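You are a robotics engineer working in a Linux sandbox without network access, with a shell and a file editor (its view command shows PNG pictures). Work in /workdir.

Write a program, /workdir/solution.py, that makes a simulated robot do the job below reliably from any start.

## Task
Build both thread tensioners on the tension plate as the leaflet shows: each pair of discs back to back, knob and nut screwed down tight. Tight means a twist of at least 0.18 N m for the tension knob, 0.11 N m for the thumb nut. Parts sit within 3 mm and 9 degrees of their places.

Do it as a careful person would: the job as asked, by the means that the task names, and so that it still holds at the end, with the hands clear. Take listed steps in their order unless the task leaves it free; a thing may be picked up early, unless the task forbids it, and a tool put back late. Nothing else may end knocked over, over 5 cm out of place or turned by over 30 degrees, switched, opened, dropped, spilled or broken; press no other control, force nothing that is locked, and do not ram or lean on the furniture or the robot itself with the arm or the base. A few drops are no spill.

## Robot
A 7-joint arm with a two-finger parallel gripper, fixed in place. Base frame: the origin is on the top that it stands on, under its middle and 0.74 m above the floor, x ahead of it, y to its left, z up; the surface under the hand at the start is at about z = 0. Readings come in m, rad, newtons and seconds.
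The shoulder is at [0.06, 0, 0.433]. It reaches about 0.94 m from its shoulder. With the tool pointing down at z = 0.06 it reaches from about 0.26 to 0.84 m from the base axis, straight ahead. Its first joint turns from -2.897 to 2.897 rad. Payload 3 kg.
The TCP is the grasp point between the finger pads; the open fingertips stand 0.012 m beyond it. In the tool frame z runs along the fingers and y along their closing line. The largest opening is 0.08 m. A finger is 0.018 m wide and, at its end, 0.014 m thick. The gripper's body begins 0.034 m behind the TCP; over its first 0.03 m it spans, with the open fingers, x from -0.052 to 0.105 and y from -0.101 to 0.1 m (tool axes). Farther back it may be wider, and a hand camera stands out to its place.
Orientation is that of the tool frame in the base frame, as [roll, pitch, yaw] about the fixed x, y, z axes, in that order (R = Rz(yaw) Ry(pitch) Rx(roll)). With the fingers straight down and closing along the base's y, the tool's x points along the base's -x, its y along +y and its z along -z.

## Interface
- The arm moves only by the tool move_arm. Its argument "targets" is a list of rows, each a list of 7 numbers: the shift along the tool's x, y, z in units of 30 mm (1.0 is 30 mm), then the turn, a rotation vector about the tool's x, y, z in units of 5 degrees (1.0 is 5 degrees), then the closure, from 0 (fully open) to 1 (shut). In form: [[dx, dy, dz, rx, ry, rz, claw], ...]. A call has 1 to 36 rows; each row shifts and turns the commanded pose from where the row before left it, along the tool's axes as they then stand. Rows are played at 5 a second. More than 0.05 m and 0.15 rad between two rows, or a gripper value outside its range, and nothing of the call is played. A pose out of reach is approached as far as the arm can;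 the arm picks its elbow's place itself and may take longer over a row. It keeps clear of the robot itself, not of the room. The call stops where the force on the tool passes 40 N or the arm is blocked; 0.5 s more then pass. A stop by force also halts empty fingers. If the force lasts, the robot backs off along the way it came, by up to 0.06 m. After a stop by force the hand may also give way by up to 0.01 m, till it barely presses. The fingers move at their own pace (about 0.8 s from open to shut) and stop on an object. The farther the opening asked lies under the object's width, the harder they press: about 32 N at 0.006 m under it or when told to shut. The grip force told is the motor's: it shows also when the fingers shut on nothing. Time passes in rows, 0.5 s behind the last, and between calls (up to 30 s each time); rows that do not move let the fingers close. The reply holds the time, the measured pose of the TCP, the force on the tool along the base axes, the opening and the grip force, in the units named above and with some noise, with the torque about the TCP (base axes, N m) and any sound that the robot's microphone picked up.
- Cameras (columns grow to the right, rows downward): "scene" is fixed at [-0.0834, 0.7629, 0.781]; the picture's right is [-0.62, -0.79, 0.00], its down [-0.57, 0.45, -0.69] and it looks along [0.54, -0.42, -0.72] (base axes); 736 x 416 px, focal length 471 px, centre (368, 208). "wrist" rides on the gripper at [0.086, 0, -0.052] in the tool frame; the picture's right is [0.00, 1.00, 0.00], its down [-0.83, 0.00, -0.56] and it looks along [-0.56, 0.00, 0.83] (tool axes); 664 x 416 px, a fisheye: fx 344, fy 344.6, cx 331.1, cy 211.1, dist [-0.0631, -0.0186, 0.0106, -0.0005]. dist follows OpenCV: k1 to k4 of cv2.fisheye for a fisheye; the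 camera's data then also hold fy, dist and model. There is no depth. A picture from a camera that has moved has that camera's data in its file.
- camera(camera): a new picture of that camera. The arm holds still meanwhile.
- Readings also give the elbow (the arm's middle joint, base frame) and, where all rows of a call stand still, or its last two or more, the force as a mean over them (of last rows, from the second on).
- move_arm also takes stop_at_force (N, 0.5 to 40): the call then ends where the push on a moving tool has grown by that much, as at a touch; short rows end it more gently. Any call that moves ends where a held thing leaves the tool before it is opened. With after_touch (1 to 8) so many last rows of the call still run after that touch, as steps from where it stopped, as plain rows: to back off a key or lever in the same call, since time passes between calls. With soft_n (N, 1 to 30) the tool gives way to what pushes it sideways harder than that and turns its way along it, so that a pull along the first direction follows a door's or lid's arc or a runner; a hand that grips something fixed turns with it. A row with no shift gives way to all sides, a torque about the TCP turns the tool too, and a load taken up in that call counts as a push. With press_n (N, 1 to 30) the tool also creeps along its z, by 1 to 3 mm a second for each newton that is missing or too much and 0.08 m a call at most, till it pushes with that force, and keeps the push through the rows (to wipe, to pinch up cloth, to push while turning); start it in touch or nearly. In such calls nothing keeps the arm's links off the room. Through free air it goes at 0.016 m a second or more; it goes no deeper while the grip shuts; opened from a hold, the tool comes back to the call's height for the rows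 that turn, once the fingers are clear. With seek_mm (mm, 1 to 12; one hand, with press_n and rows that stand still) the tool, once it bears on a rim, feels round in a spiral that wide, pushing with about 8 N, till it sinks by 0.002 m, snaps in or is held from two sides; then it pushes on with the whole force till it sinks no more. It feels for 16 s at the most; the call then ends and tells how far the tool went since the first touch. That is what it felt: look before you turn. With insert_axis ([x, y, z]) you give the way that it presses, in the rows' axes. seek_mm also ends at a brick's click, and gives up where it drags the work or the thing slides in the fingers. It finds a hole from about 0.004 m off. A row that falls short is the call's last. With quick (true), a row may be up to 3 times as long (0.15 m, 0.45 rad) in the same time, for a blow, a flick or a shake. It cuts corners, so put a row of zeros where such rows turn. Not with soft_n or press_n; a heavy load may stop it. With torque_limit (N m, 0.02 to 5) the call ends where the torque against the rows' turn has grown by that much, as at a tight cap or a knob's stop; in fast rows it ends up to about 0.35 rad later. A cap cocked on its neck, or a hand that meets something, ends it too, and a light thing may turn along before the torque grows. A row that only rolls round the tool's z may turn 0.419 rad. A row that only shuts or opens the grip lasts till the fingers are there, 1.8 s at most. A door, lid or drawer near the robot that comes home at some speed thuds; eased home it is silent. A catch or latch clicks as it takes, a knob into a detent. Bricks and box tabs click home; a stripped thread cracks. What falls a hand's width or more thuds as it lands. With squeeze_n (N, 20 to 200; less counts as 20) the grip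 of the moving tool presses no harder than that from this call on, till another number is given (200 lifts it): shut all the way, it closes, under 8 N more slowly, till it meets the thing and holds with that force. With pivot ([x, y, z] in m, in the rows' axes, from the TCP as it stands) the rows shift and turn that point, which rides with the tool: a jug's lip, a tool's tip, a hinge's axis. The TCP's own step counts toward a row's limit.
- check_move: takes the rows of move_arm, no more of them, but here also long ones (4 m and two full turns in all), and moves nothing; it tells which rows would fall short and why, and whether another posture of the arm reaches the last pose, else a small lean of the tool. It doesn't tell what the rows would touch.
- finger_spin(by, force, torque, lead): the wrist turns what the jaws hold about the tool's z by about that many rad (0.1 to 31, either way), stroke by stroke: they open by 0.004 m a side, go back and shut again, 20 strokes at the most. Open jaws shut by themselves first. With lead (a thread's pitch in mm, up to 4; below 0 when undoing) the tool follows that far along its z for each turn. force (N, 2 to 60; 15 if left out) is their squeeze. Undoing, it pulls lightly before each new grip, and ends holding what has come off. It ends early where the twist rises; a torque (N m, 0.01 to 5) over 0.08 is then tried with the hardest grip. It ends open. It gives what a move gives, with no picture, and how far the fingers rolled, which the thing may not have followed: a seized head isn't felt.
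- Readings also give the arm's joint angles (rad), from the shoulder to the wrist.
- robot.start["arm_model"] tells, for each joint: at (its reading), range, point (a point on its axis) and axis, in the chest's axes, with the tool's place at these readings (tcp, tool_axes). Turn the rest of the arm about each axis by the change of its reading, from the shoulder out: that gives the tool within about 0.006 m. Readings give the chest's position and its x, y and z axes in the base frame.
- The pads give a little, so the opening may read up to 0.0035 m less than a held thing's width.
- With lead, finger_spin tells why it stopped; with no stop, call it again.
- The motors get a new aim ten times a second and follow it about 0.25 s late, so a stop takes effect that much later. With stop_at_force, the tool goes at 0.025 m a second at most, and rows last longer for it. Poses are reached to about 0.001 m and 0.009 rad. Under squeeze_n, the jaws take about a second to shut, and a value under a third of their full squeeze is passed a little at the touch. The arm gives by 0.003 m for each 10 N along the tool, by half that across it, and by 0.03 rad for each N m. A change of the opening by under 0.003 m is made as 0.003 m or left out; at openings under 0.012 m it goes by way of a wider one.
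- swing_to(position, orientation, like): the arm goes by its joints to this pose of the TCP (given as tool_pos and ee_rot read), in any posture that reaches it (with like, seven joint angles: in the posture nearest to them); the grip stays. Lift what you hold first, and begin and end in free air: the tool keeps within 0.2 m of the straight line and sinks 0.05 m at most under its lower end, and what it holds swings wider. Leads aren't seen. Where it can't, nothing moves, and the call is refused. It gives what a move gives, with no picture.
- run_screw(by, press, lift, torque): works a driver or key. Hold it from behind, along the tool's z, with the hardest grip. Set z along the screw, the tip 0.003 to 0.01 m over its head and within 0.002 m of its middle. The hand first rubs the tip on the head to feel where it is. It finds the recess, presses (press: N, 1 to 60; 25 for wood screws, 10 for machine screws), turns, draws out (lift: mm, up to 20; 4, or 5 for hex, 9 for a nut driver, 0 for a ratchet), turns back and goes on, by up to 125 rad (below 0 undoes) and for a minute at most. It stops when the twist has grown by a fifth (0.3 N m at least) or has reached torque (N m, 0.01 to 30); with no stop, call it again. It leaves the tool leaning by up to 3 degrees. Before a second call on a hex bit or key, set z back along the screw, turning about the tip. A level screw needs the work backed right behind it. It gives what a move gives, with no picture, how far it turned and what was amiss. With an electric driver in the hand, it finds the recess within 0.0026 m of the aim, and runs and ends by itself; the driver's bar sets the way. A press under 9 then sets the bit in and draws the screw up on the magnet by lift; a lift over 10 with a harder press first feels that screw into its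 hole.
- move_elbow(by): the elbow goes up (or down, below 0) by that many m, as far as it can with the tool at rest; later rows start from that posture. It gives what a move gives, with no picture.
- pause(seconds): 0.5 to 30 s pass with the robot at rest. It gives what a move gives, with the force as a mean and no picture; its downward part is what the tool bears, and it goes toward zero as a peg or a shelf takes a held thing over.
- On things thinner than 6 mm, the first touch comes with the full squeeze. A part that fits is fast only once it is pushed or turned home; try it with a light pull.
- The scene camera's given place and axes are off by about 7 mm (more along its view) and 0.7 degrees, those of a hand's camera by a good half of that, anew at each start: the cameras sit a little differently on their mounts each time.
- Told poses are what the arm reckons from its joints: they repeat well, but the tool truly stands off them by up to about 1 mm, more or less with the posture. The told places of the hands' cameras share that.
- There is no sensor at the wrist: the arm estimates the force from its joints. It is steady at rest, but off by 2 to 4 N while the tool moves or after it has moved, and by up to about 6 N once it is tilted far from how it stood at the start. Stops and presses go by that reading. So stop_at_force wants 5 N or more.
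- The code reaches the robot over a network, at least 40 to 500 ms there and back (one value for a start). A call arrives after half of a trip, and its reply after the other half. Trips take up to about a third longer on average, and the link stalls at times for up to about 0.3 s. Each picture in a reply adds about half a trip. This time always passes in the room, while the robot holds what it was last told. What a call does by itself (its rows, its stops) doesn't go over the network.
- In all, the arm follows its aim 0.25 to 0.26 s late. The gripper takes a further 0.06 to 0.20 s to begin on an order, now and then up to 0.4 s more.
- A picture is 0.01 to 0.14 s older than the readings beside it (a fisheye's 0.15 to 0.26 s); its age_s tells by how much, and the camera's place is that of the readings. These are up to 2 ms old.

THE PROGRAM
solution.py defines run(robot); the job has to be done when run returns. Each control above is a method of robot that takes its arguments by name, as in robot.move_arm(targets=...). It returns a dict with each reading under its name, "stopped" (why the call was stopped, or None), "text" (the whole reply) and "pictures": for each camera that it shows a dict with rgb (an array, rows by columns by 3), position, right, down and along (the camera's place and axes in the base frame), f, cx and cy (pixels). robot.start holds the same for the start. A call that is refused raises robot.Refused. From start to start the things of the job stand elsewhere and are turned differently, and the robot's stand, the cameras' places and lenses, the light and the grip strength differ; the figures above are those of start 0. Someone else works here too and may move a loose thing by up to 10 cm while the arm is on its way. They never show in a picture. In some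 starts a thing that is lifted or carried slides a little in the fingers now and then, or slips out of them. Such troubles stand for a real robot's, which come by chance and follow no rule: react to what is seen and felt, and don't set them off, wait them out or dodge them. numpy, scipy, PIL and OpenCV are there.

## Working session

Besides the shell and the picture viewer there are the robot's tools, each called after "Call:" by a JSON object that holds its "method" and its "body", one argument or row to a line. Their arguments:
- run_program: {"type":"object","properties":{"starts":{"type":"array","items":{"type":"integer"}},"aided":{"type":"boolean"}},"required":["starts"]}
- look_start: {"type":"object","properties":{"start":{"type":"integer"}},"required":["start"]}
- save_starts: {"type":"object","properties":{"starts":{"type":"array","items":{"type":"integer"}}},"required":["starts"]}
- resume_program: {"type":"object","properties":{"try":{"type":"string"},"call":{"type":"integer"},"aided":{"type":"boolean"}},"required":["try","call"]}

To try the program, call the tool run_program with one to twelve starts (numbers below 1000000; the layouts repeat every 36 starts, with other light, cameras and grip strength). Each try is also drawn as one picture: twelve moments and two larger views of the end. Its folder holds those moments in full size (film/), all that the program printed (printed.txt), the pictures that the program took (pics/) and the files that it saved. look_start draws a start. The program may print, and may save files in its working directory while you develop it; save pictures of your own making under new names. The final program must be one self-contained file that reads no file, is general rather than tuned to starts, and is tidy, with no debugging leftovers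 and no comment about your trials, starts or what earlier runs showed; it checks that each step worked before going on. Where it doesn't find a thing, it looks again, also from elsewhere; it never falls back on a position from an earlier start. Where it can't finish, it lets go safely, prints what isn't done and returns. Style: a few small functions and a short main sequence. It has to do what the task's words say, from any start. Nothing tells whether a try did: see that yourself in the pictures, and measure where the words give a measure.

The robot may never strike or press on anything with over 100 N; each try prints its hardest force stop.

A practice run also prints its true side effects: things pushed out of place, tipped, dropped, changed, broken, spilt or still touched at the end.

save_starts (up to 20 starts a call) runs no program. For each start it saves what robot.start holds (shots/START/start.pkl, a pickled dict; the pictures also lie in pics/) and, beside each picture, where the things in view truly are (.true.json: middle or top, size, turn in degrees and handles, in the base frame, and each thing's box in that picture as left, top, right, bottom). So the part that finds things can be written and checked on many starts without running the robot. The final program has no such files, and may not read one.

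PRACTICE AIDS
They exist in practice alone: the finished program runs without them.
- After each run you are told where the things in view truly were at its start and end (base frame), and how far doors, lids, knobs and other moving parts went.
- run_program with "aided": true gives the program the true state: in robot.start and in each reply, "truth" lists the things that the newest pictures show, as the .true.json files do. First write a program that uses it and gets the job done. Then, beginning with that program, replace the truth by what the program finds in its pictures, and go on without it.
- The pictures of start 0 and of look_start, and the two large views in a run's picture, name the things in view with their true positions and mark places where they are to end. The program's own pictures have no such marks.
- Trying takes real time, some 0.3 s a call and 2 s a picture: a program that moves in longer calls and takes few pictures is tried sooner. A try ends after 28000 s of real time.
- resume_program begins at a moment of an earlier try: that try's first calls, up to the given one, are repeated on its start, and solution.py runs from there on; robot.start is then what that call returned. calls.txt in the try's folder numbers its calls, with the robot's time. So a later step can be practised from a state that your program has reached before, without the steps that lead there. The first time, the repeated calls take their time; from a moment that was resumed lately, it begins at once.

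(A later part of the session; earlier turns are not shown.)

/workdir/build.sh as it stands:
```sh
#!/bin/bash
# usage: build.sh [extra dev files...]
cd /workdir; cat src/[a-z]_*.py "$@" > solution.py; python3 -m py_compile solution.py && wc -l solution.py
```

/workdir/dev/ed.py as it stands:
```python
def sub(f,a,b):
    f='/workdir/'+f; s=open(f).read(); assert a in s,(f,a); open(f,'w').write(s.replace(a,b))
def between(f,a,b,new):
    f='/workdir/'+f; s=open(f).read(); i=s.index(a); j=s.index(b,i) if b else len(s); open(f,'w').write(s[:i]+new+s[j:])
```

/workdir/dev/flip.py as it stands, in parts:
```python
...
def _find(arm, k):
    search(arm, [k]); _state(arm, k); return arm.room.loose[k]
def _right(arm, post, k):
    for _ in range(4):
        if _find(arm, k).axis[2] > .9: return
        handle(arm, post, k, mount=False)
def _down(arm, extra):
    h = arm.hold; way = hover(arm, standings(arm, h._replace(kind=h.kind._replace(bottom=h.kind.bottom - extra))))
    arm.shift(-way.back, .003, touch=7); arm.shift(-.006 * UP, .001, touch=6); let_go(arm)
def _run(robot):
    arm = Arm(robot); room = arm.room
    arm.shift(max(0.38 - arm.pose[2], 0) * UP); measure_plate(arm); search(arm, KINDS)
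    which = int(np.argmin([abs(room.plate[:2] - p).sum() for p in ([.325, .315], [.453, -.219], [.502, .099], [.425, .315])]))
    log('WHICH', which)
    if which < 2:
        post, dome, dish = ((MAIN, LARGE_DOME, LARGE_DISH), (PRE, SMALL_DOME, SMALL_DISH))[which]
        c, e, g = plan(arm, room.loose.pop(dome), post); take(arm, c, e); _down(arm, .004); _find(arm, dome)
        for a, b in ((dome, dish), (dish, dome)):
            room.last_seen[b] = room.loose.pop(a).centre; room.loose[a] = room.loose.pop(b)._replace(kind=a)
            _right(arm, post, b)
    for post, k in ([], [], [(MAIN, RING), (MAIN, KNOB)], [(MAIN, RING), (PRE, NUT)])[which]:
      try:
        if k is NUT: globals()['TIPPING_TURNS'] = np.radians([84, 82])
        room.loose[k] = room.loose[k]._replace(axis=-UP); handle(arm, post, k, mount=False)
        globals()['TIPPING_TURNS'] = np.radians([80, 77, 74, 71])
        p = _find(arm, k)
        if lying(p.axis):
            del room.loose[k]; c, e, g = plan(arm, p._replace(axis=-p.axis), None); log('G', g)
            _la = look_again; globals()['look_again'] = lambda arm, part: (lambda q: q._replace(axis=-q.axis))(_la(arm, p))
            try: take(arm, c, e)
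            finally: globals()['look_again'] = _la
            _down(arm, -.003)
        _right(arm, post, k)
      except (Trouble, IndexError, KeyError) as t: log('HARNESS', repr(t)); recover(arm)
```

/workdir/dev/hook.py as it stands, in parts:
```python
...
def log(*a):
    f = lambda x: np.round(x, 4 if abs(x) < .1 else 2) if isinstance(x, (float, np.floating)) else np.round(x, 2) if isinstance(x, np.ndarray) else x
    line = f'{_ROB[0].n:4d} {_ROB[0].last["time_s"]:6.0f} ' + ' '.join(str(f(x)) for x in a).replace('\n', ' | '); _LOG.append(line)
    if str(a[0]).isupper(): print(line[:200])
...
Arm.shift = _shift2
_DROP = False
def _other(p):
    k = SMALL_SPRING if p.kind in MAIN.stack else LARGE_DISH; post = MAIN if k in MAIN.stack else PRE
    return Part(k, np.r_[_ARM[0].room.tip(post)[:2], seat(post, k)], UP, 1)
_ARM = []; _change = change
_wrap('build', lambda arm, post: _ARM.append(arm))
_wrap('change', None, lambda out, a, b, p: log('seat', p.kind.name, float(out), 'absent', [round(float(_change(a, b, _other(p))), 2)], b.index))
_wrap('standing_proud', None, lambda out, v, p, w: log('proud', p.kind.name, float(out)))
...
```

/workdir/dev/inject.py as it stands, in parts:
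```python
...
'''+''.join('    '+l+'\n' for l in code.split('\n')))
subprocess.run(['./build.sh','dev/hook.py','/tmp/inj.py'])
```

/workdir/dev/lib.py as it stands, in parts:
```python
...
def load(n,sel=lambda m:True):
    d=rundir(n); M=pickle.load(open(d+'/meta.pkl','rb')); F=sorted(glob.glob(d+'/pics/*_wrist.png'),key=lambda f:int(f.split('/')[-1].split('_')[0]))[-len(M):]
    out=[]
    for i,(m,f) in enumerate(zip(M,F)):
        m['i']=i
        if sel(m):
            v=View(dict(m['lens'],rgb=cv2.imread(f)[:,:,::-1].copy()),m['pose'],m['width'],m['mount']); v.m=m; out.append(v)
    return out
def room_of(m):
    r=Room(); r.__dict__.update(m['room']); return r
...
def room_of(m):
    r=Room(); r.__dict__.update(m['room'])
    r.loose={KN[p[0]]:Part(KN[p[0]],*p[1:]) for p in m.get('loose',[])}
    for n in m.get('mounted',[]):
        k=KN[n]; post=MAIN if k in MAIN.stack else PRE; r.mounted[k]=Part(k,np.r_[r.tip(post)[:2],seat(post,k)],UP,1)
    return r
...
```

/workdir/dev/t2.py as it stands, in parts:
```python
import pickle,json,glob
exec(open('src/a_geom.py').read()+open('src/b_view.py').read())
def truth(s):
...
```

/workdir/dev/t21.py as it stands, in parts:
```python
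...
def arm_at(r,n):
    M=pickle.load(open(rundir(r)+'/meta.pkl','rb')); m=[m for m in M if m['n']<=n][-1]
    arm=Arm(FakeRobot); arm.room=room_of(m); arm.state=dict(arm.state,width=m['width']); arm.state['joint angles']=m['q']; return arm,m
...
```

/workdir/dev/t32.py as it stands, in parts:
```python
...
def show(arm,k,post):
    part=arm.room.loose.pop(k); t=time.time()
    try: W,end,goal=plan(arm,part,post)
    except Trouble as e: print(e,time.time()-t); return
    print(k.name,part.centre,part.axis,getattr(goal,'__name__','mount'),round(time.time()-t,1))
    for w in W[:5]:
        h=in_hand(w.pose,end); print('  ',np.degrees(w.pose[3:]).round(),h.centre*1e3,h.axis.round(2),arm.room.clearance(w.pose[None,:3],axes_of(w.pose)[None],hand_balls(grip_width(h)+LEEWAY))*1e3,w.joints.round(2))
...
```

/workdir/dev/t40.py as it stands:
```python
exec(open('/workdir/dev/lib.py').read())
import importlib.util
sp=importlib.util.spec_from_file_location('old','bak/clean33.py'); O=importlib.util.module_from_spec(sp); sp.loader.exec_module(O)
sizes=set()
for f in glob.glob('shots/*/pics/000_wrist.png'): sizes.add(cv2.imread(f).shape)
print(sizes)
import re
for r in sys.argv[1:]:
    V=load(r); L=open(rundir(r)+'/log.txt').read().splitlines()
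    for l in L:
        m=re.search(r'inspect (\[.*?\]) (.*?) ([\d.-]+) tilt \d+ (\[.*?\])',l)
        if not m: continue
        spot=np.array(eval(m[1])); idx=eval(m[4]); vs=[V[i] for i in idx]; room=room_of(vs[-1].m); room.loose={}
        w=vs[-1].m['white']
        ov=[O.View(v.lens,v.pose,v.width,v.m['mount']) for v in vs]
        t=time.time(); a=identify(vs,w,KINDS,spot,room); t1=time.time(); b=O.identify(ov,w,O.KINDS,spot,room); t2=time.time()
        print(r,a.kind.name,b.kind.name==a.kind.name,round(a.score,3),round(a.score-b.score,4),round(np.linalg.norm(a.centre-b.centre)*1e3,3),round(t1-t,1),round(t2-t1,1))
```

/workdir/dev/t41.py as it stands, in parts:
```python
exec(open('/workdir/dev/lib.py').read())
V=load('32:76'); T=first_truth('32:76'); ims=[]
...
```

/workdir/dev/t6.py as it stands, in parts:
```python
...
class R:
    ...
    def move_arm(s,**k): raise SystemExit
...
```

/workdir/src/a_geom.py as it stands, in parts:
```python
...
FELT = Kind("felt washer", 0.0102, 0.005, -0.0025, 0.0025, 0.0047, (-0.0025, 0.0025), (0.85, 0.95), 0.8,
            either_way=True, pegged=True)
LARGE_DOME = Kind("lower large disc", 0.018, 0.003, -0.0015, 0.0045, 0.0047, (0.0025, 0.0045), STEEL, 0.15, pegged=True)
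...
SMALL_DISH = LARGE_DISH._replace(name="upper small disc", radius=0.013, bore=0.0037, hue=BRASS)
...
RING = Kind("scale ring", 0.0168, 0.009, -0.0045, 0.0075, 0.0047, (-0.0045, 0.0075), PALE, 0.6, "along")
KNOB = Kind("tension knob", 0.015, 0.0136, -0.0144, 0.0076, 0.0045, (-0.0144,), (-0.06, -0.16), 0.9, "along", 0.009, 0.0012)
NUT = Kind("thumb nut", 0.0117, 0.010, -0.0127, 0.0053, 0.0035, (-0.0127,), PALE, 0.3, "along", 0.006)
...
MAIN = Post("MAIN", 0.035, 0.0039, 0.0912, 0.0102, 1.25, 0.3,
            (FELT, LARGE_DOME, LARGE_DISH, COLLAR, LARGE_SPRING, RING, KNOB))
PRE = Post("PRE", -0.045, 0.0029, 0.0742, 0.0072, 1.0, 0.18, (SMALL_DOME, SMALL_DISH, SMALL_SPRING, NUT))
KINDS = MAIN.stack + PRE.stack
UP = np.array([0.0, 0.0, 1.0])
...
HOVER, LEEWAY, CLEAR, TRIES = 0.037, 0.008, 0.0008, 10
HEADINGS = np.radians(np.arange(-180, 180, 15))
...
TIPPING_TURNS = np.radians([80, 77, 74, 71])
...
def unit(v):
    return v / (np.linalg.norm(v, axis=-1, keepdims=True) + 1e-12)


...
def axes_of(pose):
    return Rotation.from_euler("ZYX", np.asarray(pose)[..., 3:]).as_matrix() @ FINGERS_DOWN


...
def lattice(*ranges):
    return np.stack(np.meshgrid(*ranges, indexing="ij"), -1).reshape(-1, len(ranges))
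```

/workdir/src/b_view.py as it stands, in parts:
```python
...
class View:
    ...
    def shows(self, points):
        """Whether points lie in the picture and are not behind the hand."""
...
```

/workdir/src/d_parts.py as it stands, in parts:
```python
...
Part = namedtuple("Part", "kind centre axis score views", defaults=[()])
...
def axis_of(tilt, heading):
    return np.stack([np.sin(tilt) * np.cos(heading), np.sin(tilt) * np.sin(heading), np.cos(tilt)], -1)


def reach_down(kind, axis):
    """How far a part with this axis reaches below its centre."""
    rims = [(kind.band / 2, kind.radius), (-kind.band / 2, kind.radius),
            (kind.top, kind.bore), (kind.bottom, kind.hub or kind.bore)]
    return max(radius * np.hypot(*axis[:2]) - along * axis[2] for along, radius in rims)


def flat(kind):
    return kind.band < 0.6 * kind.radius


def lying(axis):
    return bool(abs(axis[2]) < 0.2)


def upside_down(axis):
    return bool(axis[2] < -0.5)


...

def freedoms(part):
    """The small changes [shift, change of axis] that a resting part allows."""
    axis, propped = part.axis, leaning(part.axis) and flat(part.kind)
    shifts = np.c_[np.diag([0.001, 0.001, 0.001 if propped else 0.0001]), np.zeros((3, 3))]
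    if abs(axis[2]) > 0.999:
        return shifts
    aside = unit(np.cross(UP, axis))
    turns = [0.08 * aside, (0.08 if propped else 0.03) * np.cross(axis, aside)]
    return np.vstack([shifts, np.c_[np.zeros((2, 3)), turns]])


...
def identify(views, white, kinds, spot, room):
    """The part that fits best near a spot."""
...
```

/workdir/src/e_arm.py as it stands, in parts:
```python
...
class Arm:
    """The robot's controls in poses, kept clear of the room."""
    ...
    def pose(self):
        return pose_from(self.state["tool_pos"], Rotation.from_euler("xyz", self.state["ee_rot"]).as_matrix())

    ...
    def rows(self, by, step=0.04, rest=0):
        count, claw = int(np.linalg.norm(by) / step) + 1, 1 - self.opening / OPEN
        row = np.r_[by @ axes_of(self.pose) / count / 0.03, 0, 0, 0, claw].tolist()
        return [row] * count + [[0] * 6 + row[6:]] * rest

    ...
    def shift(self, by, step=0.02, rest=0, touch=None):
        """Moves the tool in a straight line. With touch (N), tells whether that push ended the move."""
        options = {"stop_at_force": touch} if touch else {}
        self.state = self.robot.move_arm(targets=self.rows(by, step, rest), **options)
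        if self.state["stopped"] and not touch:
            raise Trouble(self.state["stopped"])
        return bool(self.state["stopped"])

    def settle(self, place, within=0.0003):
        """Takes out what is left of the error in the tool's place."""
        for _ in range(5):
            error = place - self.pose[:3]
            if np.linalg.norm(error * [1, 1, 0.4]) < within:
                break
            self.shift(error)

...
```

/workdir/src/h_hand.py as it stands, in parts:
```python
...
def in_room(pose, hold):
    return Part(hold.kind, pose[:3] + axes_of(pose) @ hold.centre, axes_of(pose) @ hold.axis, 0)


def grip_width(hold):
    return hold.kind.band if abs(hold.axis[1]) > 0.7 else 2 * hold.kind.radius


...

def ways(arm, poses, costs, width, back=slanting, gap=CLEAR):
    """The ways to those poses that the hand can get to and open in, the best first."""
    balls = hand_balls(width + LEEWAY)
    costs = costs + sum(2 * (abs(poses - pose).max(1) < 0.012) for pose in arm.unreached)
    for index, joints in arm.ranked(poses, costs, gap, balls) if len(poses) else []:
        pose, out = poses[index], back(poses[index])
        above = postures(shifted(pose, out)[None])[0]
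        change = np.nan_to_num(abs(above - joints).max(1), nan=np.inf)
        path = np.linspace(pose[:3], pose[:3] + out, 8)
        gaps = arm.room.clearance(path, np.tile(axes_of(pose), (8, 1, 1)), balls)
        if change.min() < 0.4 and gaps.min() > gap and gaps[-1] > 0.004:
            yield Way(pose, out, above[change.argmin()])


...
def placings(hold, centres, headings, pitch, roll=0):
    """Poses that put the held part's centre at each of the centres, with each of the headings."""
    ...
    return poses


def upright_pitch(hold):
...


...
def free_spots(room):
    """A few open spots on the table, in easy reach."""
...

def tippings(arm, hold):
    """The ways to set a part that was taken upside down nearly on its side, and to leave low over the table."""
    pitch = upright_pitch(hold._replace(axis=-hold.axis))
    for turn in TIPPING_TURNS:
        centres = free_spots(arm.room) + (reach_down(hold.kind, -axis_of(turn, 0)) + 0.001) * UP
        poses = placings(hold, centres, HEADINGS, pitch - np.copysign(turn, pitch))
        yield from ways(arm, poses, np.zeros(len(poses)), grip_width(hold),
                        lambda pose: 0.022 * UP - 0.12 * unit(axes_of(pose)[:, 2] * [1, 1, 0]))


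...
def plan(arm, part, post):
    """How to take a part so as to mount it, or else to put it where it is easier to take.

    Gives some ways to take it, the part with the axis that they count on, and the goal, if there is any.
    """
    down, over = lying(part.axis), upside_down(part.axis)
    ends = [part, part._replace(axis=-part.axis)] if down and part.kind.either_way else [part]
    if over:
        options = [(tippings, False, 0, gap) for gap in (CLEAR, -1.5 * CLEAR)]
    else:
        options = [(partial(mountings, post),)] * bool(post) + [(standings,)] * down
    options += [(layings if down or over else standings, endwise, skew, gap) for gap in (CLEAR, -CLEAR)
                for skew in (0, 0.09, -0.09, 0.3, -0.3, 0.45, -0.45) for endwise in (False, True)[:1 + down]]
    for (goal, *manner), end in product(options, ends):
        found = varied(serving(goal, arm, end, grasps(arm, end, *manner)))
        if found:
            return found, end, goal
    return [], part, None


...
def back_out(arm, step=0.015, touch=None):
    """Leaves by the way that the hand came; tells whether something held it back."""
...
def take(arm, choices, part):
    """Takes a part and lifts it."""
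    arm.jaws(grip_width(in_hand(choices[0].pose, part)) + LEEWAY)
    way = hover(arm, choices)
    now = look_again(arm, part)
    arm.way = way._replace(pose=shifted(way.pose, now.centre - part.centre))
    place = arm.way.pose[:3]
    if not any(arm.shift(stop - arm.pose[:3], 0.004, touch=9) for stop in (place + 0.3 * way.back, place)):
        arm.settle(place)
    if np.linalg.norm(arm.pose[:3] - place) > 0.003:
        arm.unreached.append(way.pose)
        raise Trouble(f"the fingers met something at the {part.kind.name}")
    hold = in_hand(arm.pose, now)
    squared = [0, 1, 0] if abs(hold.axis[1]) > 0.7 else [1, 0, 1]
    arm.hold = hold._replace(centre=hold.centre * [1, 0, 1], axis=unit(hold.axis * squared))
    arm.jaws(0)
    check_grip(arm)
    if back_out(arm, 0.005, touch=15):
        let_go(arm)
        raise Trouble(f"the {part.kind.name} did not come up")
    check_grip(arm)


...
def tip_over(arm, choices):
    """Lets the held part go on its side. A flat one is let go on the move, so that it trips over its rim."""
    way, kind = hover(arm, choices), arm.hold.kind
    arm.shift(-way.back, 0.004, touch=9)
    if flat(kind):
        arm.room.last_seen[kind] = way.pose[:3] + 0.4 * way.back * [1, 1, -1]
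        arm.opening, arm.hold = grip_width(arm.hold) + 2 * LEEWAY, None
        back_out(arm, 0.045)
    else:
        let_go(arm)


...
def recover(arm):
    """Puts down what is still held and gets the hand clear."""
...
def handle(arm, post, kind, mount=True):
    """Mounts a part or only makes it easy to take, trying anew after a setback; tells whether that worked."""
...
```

```bash
cd /workdir; cat > /tmp/e.py <<'EOF'
import sys,re; sys.path.insert(0,'/workdir/dev')
from ed import *
between('src/d_parts.py','''    else:
        tilts =''','def freedoms','''    headings = np.arange(0, 180 if kind.either_way else 360, 15)
    for axis in axis_of(*np.radians(lattice([90, 55] if kind.hub else [90], headings)).T):
        yield axis, [reach_down(kind, axis)]


''')
sub('src/a_geom.py','[80, 77, 74, 71]','[80, 77, 74]')
sub('dev/flip.py','[80, 77, 74, 71]','[80, 77, 74]')
sub('src/h_hand.py','''    for turn in TIPPING_TURNS:
        centres = free_spots(arm.room) + (reach_down(hold.kind, -axis_of(turn, 0)) + 0.001) * UP''','''    for rise, turn in product((0.001, 0.005), TIPPING_TURNS):
        centres = free_spots(arm.room) + (reach_down(hold.kind, -axis_of(turn, 0)) + rise) * UP''')
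sub('src/h_hand.py','0.022 * UP - 0.12 * unit','0.02 * UP - 0.14 * unit')
sub('src/h_hand.py','''        arm.opening, arm.hold = grip_width(arm.hold) + 2 * LEEWAY, None
        back_out(arm, 0.045)
''','''        arm.toss(way.back, grip_width(arm.hold) + 2 * LEEWAY)
        arm.hold = arm.way = None
''')
sub('src/e_arm.py','''    def settle(self, place, within=0.0003):
        """Takes out what is left of the error in the tool's place."""''','''    def toss(self, by, opening):
        """Moves the tool briskly and opens the fingers once it is under way."""
        first = self.rows(by, 0.049)[0]
        self.opening = opening
        self.state = self.robot.move_arm(targets=[first] + self.rows(by, 0.049)[1:])

    def settle(self, place, within=0.0003):
        """Takes out what is left of the error in the tool's place, unless something is in the way."""''')
sub('src/e_arm.py','''            if np.linalg.norm(error * [1, 1, 0.4]) < within:''','''            if np.linalg.norm(error * [1, 1, 0.4]) < within or np.linalg.norm(self.state["force"]) > 13:''')
sub('src/h_hand.py','''    if not any(arm.shift(stop - arm.pose[:3], 0.004, touch=9) for stop in (place + 0.3 * way.back, place)):''','''    legs = ((place + 0.3 * way.back, 0.004), (place, 0.0015))
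    if not any(arm.shift(stop - arm.pose[:3], step, touch=9) for stop, step in legs):''')
s=open('dev/hook.py').read()
if '_settle' not in s:
    sub('dev/hook.py','_DROP = False\n','''_DROP = False
_settle = Arm.settle
def _settle2(s, place):
    _settle(s, place); f = np.linalg.norm(s.state['force'])
    if f > 7: log('settle force', f, (s.pose[:3] - place) * 1e3)
Arm.settle = _settle2
''')
EOF
python3 /tmp/e.py; cat > dev/t45.py <<'EOF'
from t32 import *
for r,n in (('37:219',292),('37:201',175)):
    V=load(r,lambda m:m['n']>n); D=[]
    for v in V:
        T=[t for t in v.m['truth'] if t['name']=='scale ring']
        if T and np.linalg.norm(v.place-T[0]['centre'])<.17 and v.shows(np.array(T[0]['centre'])) and 'inspect' in v.m['stack']: D.append((v,T[0]))
    for i in range(0,min(len(D)-1,6),2):
        vs=[D[i][0],D[i+1][0]]; t=D[i][1]; room=room_of(vs[1].m)
        p=identify(vs,vs[0].m['white'],KINDS,np.array(t['centre']),room); print(r,t['centre'],t['tilt'],p.kind.name,p.centre,p.axis,p.score)
    arm,m=arm_at(r,n+20); arm.room.loose[RING]=p; show(arm,RING,MAIN)
    for k in (FELT,LARGE_DOME,SMALL_DISH):
        arm.room.loose[k]=Part(k,np.r_[p.centre[:2],k.radius],p.axis,.6); show(arm,k,MAIN if k in MAIN.stack else PRE)
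EOF
export OMP_NUM_THREADS=1; timeout 400 python3 dev/t45.py | cut -c1-150 | awk '/^   /{n++; if(n>1) next} !/^   /{n=0} 1';  ./build.sh dev/hook.py dev/flip.py
```

```text
37:219 [0.324, 0.285, 0.016] 90 scale ring [0.3228 0.287  0.0171] [-0.0404  0.9991  0.0112] 0.5356821671703946
37:219 [0.324, 0.285, 0.016] 90 scale ring [0.3231 0.2867 0.0171] [ 0.0173 -0.9998  0.0022] 0.4565211090885274
37:219 [0.324, 0.285, 0.016] 90 scale ring [0.3231 0.2868 0.0168] [ 0.0507 -0.9987  0.0016] 0.44720253948456024
scale ring [0.3231 0.2868 0.0168] [ 0.0507 -0.9987  0.0016] mount 2.3
   [-87.  45.   0.] [0. 0. 6.] [-0.71 -0.   -0.71] [6.0949] [-0.68  1.29  0.82  2.72  0.09 -0.45  1.18]
felt washer [0.3231 0.2868 0.0102] [ 0.0507 -0.9987  0.0016] mount 5.4
   [-87.  45.   0.] [-3.  -0.   7.5] [-0.71 -0.   -0.71] [2.6359] [-0.62  1.3   0.81  2.7   0.07 -0.47  1.23]
lower large disc [0.3231 0.2868 0.018 ] [ 0.0507 -0.9987  0.0016] mount 5.0
   [-87.  45.   0.] [0. 0. 6.] [-0.71 -0.   -0.71] [7.2557] [-0.63  1.29  0.83  2.71  0.08 -0.47  1.23]
upper small disc [0.3231 0.2868 0.013 ] [ 0.0507 -0.9987  0.0016] mount 2.7
   [-87.  45.   0.] [-3. -0.  6.] [-0.71 -0.   -0.71] [4.3735] [-0.62  1.3   0.82  2.7   0.07 -0.47  1.24]
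37:201 [0.116, 0.564, 0.016] 90 scale ring [0.1136 0.5649 0.017 ] [-0.9727  0.232   0.0063] 0.4797575647204686
37:201 [0.116, 0.564, 0.016] 90 scale ring [0.1142 0.5649 0.0171] [ 0.9674 -0.2528 -0.0145] 0.3340537590491903
37:201 [0.116, 0.564, 0.016] 90 scale ring [0.1134 0.565  0.0171] [ 0.9698 -0.2431 -0.0203] 0.514993555623112
scale ring [0.1134 0.565  0.0171] [ 0.9698 -0.2431 -0.0203] mount 2.7
   [-14.  46.   0.] [0. 0. 6.] [-0.71 -0.   -0.71] [6.3141] [0.76 0.96 0.53 1.94 0.66 0.61 0.76]
felt washer [0.1134 0.565  0.0102] [ 0.9698 -0.2431 -0.0203] mount 5.8
   [-14.  46.   0.] [-3.   0.   7.5] [-0.71 -0.   -0.71] [2.6111] [0.74 0.99 0.57 1.94 0.62 0.56 0.8 ]
lower large disc [0.1134 0.565  0.018 ] [ 0.9698 -0.2431 -0.0203] mount 6.5
   [-14.  46.   0.] [0. 0. 6.] [-0.71 -0.   -0.71] [7.2082] [0.74 0.97 0.57 1.95 0.63 0.57 0.8 ]
upper small disc [0.1134 0.565  0.013 ] [ 0.9698 -0.2431 -0.0203] mount 3.8
   [-14.  46.   0.] [-3.  0.  6.] [-0.71 -0.   -0.71] [4.3722] [0.74 0.98 0.58 1.95 0.62 0.56 0.8 ]
1738 solution.py
```

```bash
cd /workdir; cat > /tmp/e.py <<'EOF'
import sys,re; sys.path.insert(0,'/workdir/dev')
from ed import *
between('src/h_hand.py','def tippings(arm, hold):','        yield from ways(arm, poses, np.zeros(len(poses))','''def tippings(arm, hold):
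    """The ways to set the held part down at a tilt, to fall a quarter turn nearer to upright, and to leave low."""
    level = upright_pitch(hold)
    tilts = np.radians([100, 103, 106] if upside_down(in_room(hold.pose, hold).axis) else [50])
    for rise, tilt in product((0.001, 0.005), tilts):
        centres = free_spots(arm.room) + (reach_down(hold.kind, axis_of(tilt, 0)) + rise) * UP
        poses = placings(hold, centres, HEADINGS, level - np.copysign(tilt, level))
''')
sub('src/a_geom.py','TIPPING_TURNS = np.radians([80, 77, 74])\n','')
sub('src/h_hand.py','''    if over:
        options''','''    if over or down and flat(part.kind):
        options''')
between('dev/flip.py','    for post, k in ([]',None,'''    for post, k in ([], [], [(MAIN, KNOB), (MAIN, RING)], [(PRE, NUT), (MAIN, RING)])[which]:
      try:
        _rad = np.radians
        if k is NUT: np.radians = lambda x: _rad([96, 98] if isinstance(x, list) and x == [100, 103, 106] else x)
        room.loose[k] = room.loose[k]._replace(axis=-UP); handle(arm, post, k, mount=False)
        np.radians = _rad
        p = _find(arm, k)
        if lying(p.axis) and k.hub:
            del room.loose[k]; c, e, g = plan(arm, p._replace(axis=-p.axis), None); log('G', g)
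            _la = look_again; globals()['look_again'] = lambda arm, part: (lambda q: q._replace(axis=-q.axis))(_la(arm, p))
            try: take(arm, c, e)
            finally: globals()['look_again'] = _la
            _down(arm, 0)
        _right(arm, post, k)
      except (Trouble, IndexError, KeyError) as t: log('HARNESS', repr(t)[:60]); recover(arm)
''')
sub('dev/flip.py','range(4):\n        if _find(arm, k).axis[2] > .9: return','range(4):\n        if _find(arm, k).axis[2] > .9 or _ == 3: return')
EOF
python3 /tmp/e.py; export OMP_NUM_THREADS=1; timeout 400 python3 dev/t45.py | cut -c1-150 | awk '/^   /{n++; if(n>1) next} !/^   /{n=0} 1' | tail -8;  ./build.sh dev/hook.py dev/flip.py; (timeout 1200 python3 dev/t40.py 32:109 32:76 32:75 32:81 32:82 32:101 > /tmp/reg.txt 2>&1 &)
```

```text
scale ring [0.1134 0.565  0.0171] [ 0.9698 -0.2431 -0.0203] tippings 2.4
   [166.  -1.  -0.] [-0. -0.  6.] [ 1. -0.  0.] [10.9202] [ 1.44  0.76  0.03  2.05 -0.01  0.32 -1.43]
felt washer [0.1134 0.565  0.0102] [ 0.9698 -0.2431 -0.0203] tippings 2.3
   [166.  -1.  -0.] [-0. -0.  6.] [ 1. -0.  0.] [4.0143] [ 1.44  0.78  0.03  2.04 -0.01  0.31 -1.43]
lower large disc [0.1134 0.565  0.018 ] [ 0.9698 -0.2431 -0.0203] tippings 2.5
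   [166.  -1.  -0.] [-0. -0.  6.] [ 1. -0.  0.] [11.8143] [ 1.44  0.76  0.03  2.05 -0.01  0.32 -1.43]
upper small disc [0.1134 0.565  0.013 ] [ 0.9698 -0.2431 -0.0203] tippings 2.3
   [166.  -1.  -0.] [-0. -0.  6.] [ 1. -0.  0.] [6.8143] [ 1.44  0.77  0.03  2.05 -0.01  0.32 -1.43]
1739 solution.py
```

Call:
{"method": "run_program", "body": {
  "starts": [213,203,219,201],
  "aided": true
}}

```text
start 213: the program ran to its end; ended at 545 s after 313 calls; force stops 0; side effects: none; picture: runs/038_start213/film.png
truly, at the start (base frame, m): felt washer middle [-0.003, 0.393, 0.021], turned -176.0 degrees; large tension disc middle [0.134, 0.403, 0.017], turned -176.0 degrees; large tension disc middle [0.533, 0.409, 0.021], turned 160.0 degrees; pressure collar middle [0.061, 0.468, 0.023], turned -176.0 degrees; large coil spring middle [0.413, 0.397, 0.008], turned -119.0 degrees; scale ring middle [0.173, 0.422, 0.011], turned -133.0 degrees; small tension disc middle [0.575, 0.32, 0.017], turned 160.0 degrees; small tension disc middle [0.129, 0.472, 0.021], turned -176.0 degrees; small coil spring middle [0.514, 0.324, 0.02], turned 113.0 degrees; tension knob middle [0.159, 0.236, 0.011], turned 168.0 degrees; thumb nut middle [0.455, 0.212, 0.009], turned -128.0 degrees; leaflet middle [0.438, 0.056, 0.133], turned 175.0 degrees
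truly, at the end (base frame, m): felt washer middle [-0.003, 0.393, 0.021], turned -176.0 degrees; large tension disc middle [0.294, 0.496, 0.003], turned 99.0 degrees; large tension disc middle [0.533, 0.409, 0.021], turned 160.0 degrees; pressure collar middle [0.061, 0.468, 0.023], turned -176.0 degrees; large coil spring middle [0.413, 0.397, 0.008], turned -119.0 degrees; scale ring middle [0.173, 0.422, 0.011], turned -133.0 degrees; small tension disc middle [0.129, 0.472, 0.021], turned -176.0 degrees; tension knob middle [0.159, 0.236, 0.011], turned 168.0 degrees; peg board middle [0.063, 0.433, 0.012], turned -176.0 degrees; peg board middle [0.586, 0.353, 0.012], turned 160.0 degrees
 124    207 WHICH 0
 147    242 STATE lower large disc [275.94 464.93   1.55] [0. 0. 1.] 0.61
 159    260 STATE upper large disc [275.82 465.03   1.67] [ 0.  0. -1.] 0.59
 171    281 TIP upper large disc -0.35
 183    306 STATE upper large disc [268.89 523.3    4.49] [0. 0. 1.] 0.63
 195    327 STATE lower large disc [268.47 523.56   4.59] [ 0.  0. -1.] 0.62
 209    350 TIP lower large disc -0.35
 227    386 STATE lower large disc [291.65 500.77   4.55] [ 0.  0. -1.] 0.58
 237    403 TIP lower large disc -0.35
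 285    490 STATE lower large disc [297.27 496.03   4.59] [ 0.  0. -1.] 0.62
 295    509 TIP lower large disc -0.35
 313    545 STATE lower large disc [294.22 496.38   4.53] [ 0.  0. -1.] 0.57
cpu 113 wall 605 sim 544.8 calls 313 pics 78

start 203: the program ran to its end; ended at 580 s after 316 calls; force stops 0; side effects: none; picture: runs/038_start203/film.png
truly, at the start (base frame, m): felt washer middle [0.305, 0.091, 0.021], turned 118.0 degrees; large tension disc middle [0.369, -0.031, 0.017], turned 118.0 degrees; large tension disc middle [0.579, -0.314, 0.021], turned 138.0 degrees; pressure collar middle [0.399, 0.063, 0.023], turned 118.0 degrees; large coil spring middle [0.727, -0.488, 0.008], turned 57.0 degrees; scale ring middle [0.338, 0.139, 0.014], turned -105.0 degrees; small tension disc middle [0.584, -0.413, 0.017], turned 138.0 degrees; small tension disc middle [0.431, 0.002, 0.021], turned 118.0 degrees; small coil spring middle [0.676, -0.454, 0.02], turned 169.0 degrees; tension knob middle [0.457, -0.333, 0.011], turned -16.0 degrees; thumb nut middle [0.679, -0.234, 0.009], turned -36.0 degrees; peg board middle [0.368, 0.047, 0.012], turned 118.0 degrees
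truly, at the end (base frame, m): felt washer middle [0.305, 0.091, 0.021], turned 118.0 degrees; large tension disc middle [0.369, -0.031, 0.017], turned 118.0 degrees; large tension disc middle [0.579, -0.314, 0.021], turned 138.0 degrees; large coil spring middle [0.727, -0.488, 0.008], turned 57.0 degrees; scale ring middle [0.338, 0.139, 0.014], turned -105.0 degrees; small tension disc middle [0.537, -0.049, 0.003], turned -135.0 degrees; small tension disc middle [0.431, 0.002, 0.021], turned 118.0 degrees; small coil spring middle [0.676, -0.454, 0.02], turned 169.0 degrees; tension knob middle [0.457, -0.333, 0.011], turned -16.0 degrees; thumb nut middle [0.679, -0.234, 0.009], turned -36.0 degrees; peg board middle [0.368, 0.047, 0.012], turned 118.0 degrees; peg board middle [0.608, -0.387, 0.012], turned 138.0 degrees
 122    214 WHICH 1
 148    255 STATE lower small disc [522.54 -77.46   1.51] [0. 0. 1.] 0.74
 160    275 STATE upper small disc [522.43 -77.97   1.4 ] [ 0.  0. -1.] 0.69
 172    296 TIP upper small disc -0.35
 184    323 STATE upper small disc [554.17 -24.37   4.4 ] [0. 0. 1.] 0.74
 196    344 STATE lower small disc [553.83 -24.71   4.3 ] [ 0.  0. -1.] 0.67
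 206    364 TIP lower small disc -0.35
 224    404 STATE lower small disc [551.12 -25.77   4.29] [ 0.  0. -1.] 0.68
 233    421 TIP lower small disc -0.35
 251    461 STATE lower small disc [558.76 -14.63   4.37] [ 0.  0. -1.] 0.67
 265    483 TIP lower small disc -0.35
 316    579 STATE lower small disc [537.11 -49.08   4.27] [ 0.  0. -1.] 0.67
cpu 107 wall 621 sim 579.3 calls 316 pics 79

start 219: the program ran to its end; ended at 728 s after 362 calls; force stops 0; side effects: none; picture: runs/038_start219/film.png
truly, at the start (base frame, m): felt washer middle [0.332, -0.166, 0.021], turned -133.0 degrees; large tension disc middle [0.425, -0.064, 0.017], turned -133.0 degrees; large tension disc middle [0.599, 0.282, 0.021], turned -101.0 degrees; pressure collar middle [0.327, -0.067, 0.023], turned -133.0 degrees; large coil spring middle [0.469, 0.248, 0.008], turned 114.0 degrees; scale ring middle [0.231, -0.206, 0.006], turned 77.0 degrees; small tension disc middle [0.681, 0.336, 0.017], turned -101.0 degrees; small tension disc middle [0.374, -0.017, 0.021], turned -133.0 degrees; small coil spring middle [0.692, 0.172, 0.012], turned 146.0 degrees; tension knob middle [0.341, 0.159, 0.011], turned -146.0 degrees; thumb nut middle [0.788, 0.256, 0.009], turned -1.0 degrees; peg board middle [0.647, 0.343, 0.012], turned -101.0 degrees
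truly, at the end (base frame, m): large tension disc middle [0.425, -0.064, 0.017], turned -133.0 degrees; large tension disc middle [0.599, 0.282, 0.021], turned -101.0 degrees; pressure collar middle [0.327, -0.067, 0.023], turned -133.0 degrees; large coil spring middle [0.469, 0.248, 0.008], turned 114.0 degrees; scale ring middle [0.338, 0.331, 0.006], turned 161.0 degrees; small tension disc middle [0.681, 0.336, 0.017], turned -101.0 degrees; small tension disc middle [0.374, -0.017, 0.021], turned -133.0 degrees; small coil spring middle [0.692, 0.172, 0.012], turned 146.0 degrees; tension knob middle [0.491, 0.116, 0.039], turned -69.0 degrees; thumb nut middle [0.788, 0.256, 0.009], turned -1.0 degrees; peg board middle [0.647, 0.343, 0.012], turned -101.0 degrees; peg board middle [0.353, -0.091, 0.012], turned -133.0 degrees
 130    241 WHICH 2
 145    269 TIP tension knob -0.35
 164    312 STATE tension knob [355.85 245.85  15.15] [-0.23  0.97 -0.06] 0.49
 164    312 G <function standings at 0x7fb173fa22a0>
 199    391 STATE tension knob [493.63 115.12  35.74] [ 0.  0. -1.] 0.51
 214    422 TIP tension knob -0.35
 233    466 STATE tension knob [360.57 242.61  15.13] [ 0.17 -0.99  0.  ] 0.46
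 249    498 ASIDE tension knob
 268    537 STATE tension knob [490.64 117.33  42.81] [ 0. -0.  1.] 0.6
 283    569 TIP scale ring -0.35
 301    613 STATE scale ring [334.23 328.58   7.73] [ 0.  0. -1.] 0.55
 301    613 STATE scale ring [334.23 328.58   7.73] [ 0.  0. -1.] 0.55
 311    636 TIP scale ring -0.35
 360    728 STATE scale ring [337.73 332.5    4.57] [0. 0. 1.] 0.69
cpu 136 wall 723 sim 727.9 calls 360 pics 78

start 201: the program ran to its end; ended at 612 s after 329 calls; force stops 0; side effects: none; picture: runs/038_start201/film.png
truly, at the start (base frame, m): felt washer middle [0.142, 0.387, 0.021], turned -175.0 degrees; large tension disc middle [0.279, 0.399, 0.017], turned -175.0 degrees; large tension disc middle [0.601, 0.309, 0.021], turned 179.0 degrees; pressure collar middle [0.204, 0.463, 0.023], turned -175.0 degrees; large coil spring middle [0.44, 0.227, 0.008], turned 45.0 degrees; scale ring middle [0.167, 0.188, 0.006], turned 171.0 degrees; small tension disc middle [0.669, 0.238, 0.017], turned 179.0 degrees; small tension disc middle [0.273, 0.469, 0.021], turned -175.0 degrees; small coil spring middle [0.658, 0.213, 0.013], turned -23.0 degrees; tension knob middle [0.345, 0.489, 0.011], turned -174.0 degrees; thumb nut middle [0.641, 0.428, 0.009], turned 20.0 degrees; leaflet middle [0.466, 0.037, 0.133], turned -164.0 degrees; peg board middle [0.669, 0.273, 0.012], turned 179.0 degrees
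truly, at the end (base frame, m): felt washer middle [0.142, 0.387, 0.021], turned -175.0 degrees; large tension disc middle [0.279, 0.399, 0.017], turned -175.0 degrees; large tension disc middle [0.601, 0.309, 0.021], turned 179.0 degrees; pressure collar middle [0.204, 0.463, 0.023], turned -175.0 degrees; large coil spring middle [0.44, 0.227, 0.008], turned 45.0 degrees; scale ring middle [0.56, 0.411, 0.006], turned -145.0 degrees; small tension disc middle [0.669, 0.238, 0.017], turned 179.0 degrees; small tension disc middle [0.273, 0.469, 0.021], turned -175.0 degrees; small coil spring middle [0.658, 0.213, 0.013], turned -23.0 degrees; tension knob middle [0.345, 0.489, 0.011], turned -174.0 degrees; thumb nut middle [0.124, 0.568, 0.012], turned 15.0 degrees; peg board middle [0.669, 0.273, 0.012], turned 179.0 degrees; peg board middle [0.208, 0.428, 0.012], turned -175.0 degrees; leaflet middle [0.466, 0.037, 0.133], turned -164.0 degrees
 125    218 WHICH 3
 140    251 TIP thumb nut 0.87
 160    294 STATE thumb nut [127.28 571.01  12.03] [ 0.97  0.24 -0.04] 0.35
 160    294 G <function standings at 0x7fc5ab7de2a0>
 180    330 HARNESS Trouble('the hand cannot get there')
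 180    330 ASIDE thumb nut
 214    389 TIP scale ring 0.77
 318    601 STATE scale ring [560.87 412.23   6.08] [-0.12 -0.12  0.99] 0.41
 324    612 STATE scale ring [560.87 412.23   6.08] [-0.12 -0.12  0.99] 0.41
cpu 176 wall 697 sim 611.9 calls 324 pics 84
```

```bash
cd /workdir; wc -l /tmp/reg.txt; awk '{d=$(NF-3); if (d>0.002||d<-0.002||$0~/False/) print}' /tmp/reg.txt; cat > /tmp/e.py <<'EOF'
import sys,re; sys.path.insert(0,'/workdir/dev')
from ed import *
sub('src/h_hand.py','''        yield from ways(arm, poses, np.zeros(len(poses)), grip_width(hold),
                        lambda pose: 0.02 * UP - 0.14 * unit(axes_of(pose)[:, 2] * [1, 1, 0]))
''','''        yield from ways(arm, poses, np.zeros(len(poses)), grip_width(hold), skimming if flat(hold.kind) else slanting)
''')
sub('src/h_hand.py','''def ways(arm, poses''','''def skimming(pose):
    return 0.022 * UP - 0.21 * unit(axes_of(pose)[:, 2] * [1, 1, 0])


def ways(arm, poses''')
sub('src/h_hand.py','''at a tilt, to fall a quarter turn nearer to upright, and to leave low."""''','''at a tilt from which it gets nearer to upright."""''')
sub('src/e_arm.py','''self.rows(by, 0.049)[0]''','self.rows(by, 0.075)[0]')
sub('src/e_arm.py','''self.rows(by, 0.049)[1:])''','self.rows(by, 0.075)[1:], quick=True)')
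between('dev/flip.py','    which = int','    if which < 2:','''    which = int(np.argmin([abs(room.plate[:2] - p).sum() for p in ([.325, .315], [.453, -.219], [.502, .099], [.425, .315])]))
    if which == 3: which = 0
    log('WHICH', which)
''')
sub('dev/flip.py','[(MAIN, KNOB), (MAIN, RING)], [(PRE, NUT), (MAIN, RING)]','[(PRE, NUT), (MAIN, RING)]')
EOF
python3 /tmp/e.py; ./build.sh dev/hook.py dev/flip.py
```

```text
91 /tmp/reg.txt
{(416, 664, 3)}
32:109 tension knob True 0.412 -0.1346 2.172 7.5 9.6
32:76 large spring False 0.204 -0.0007 16.731 5.5 5.4
32:76 thumb nut True 0.225 0.1074 27.133 9.5 5.5
1743 solution.py
```

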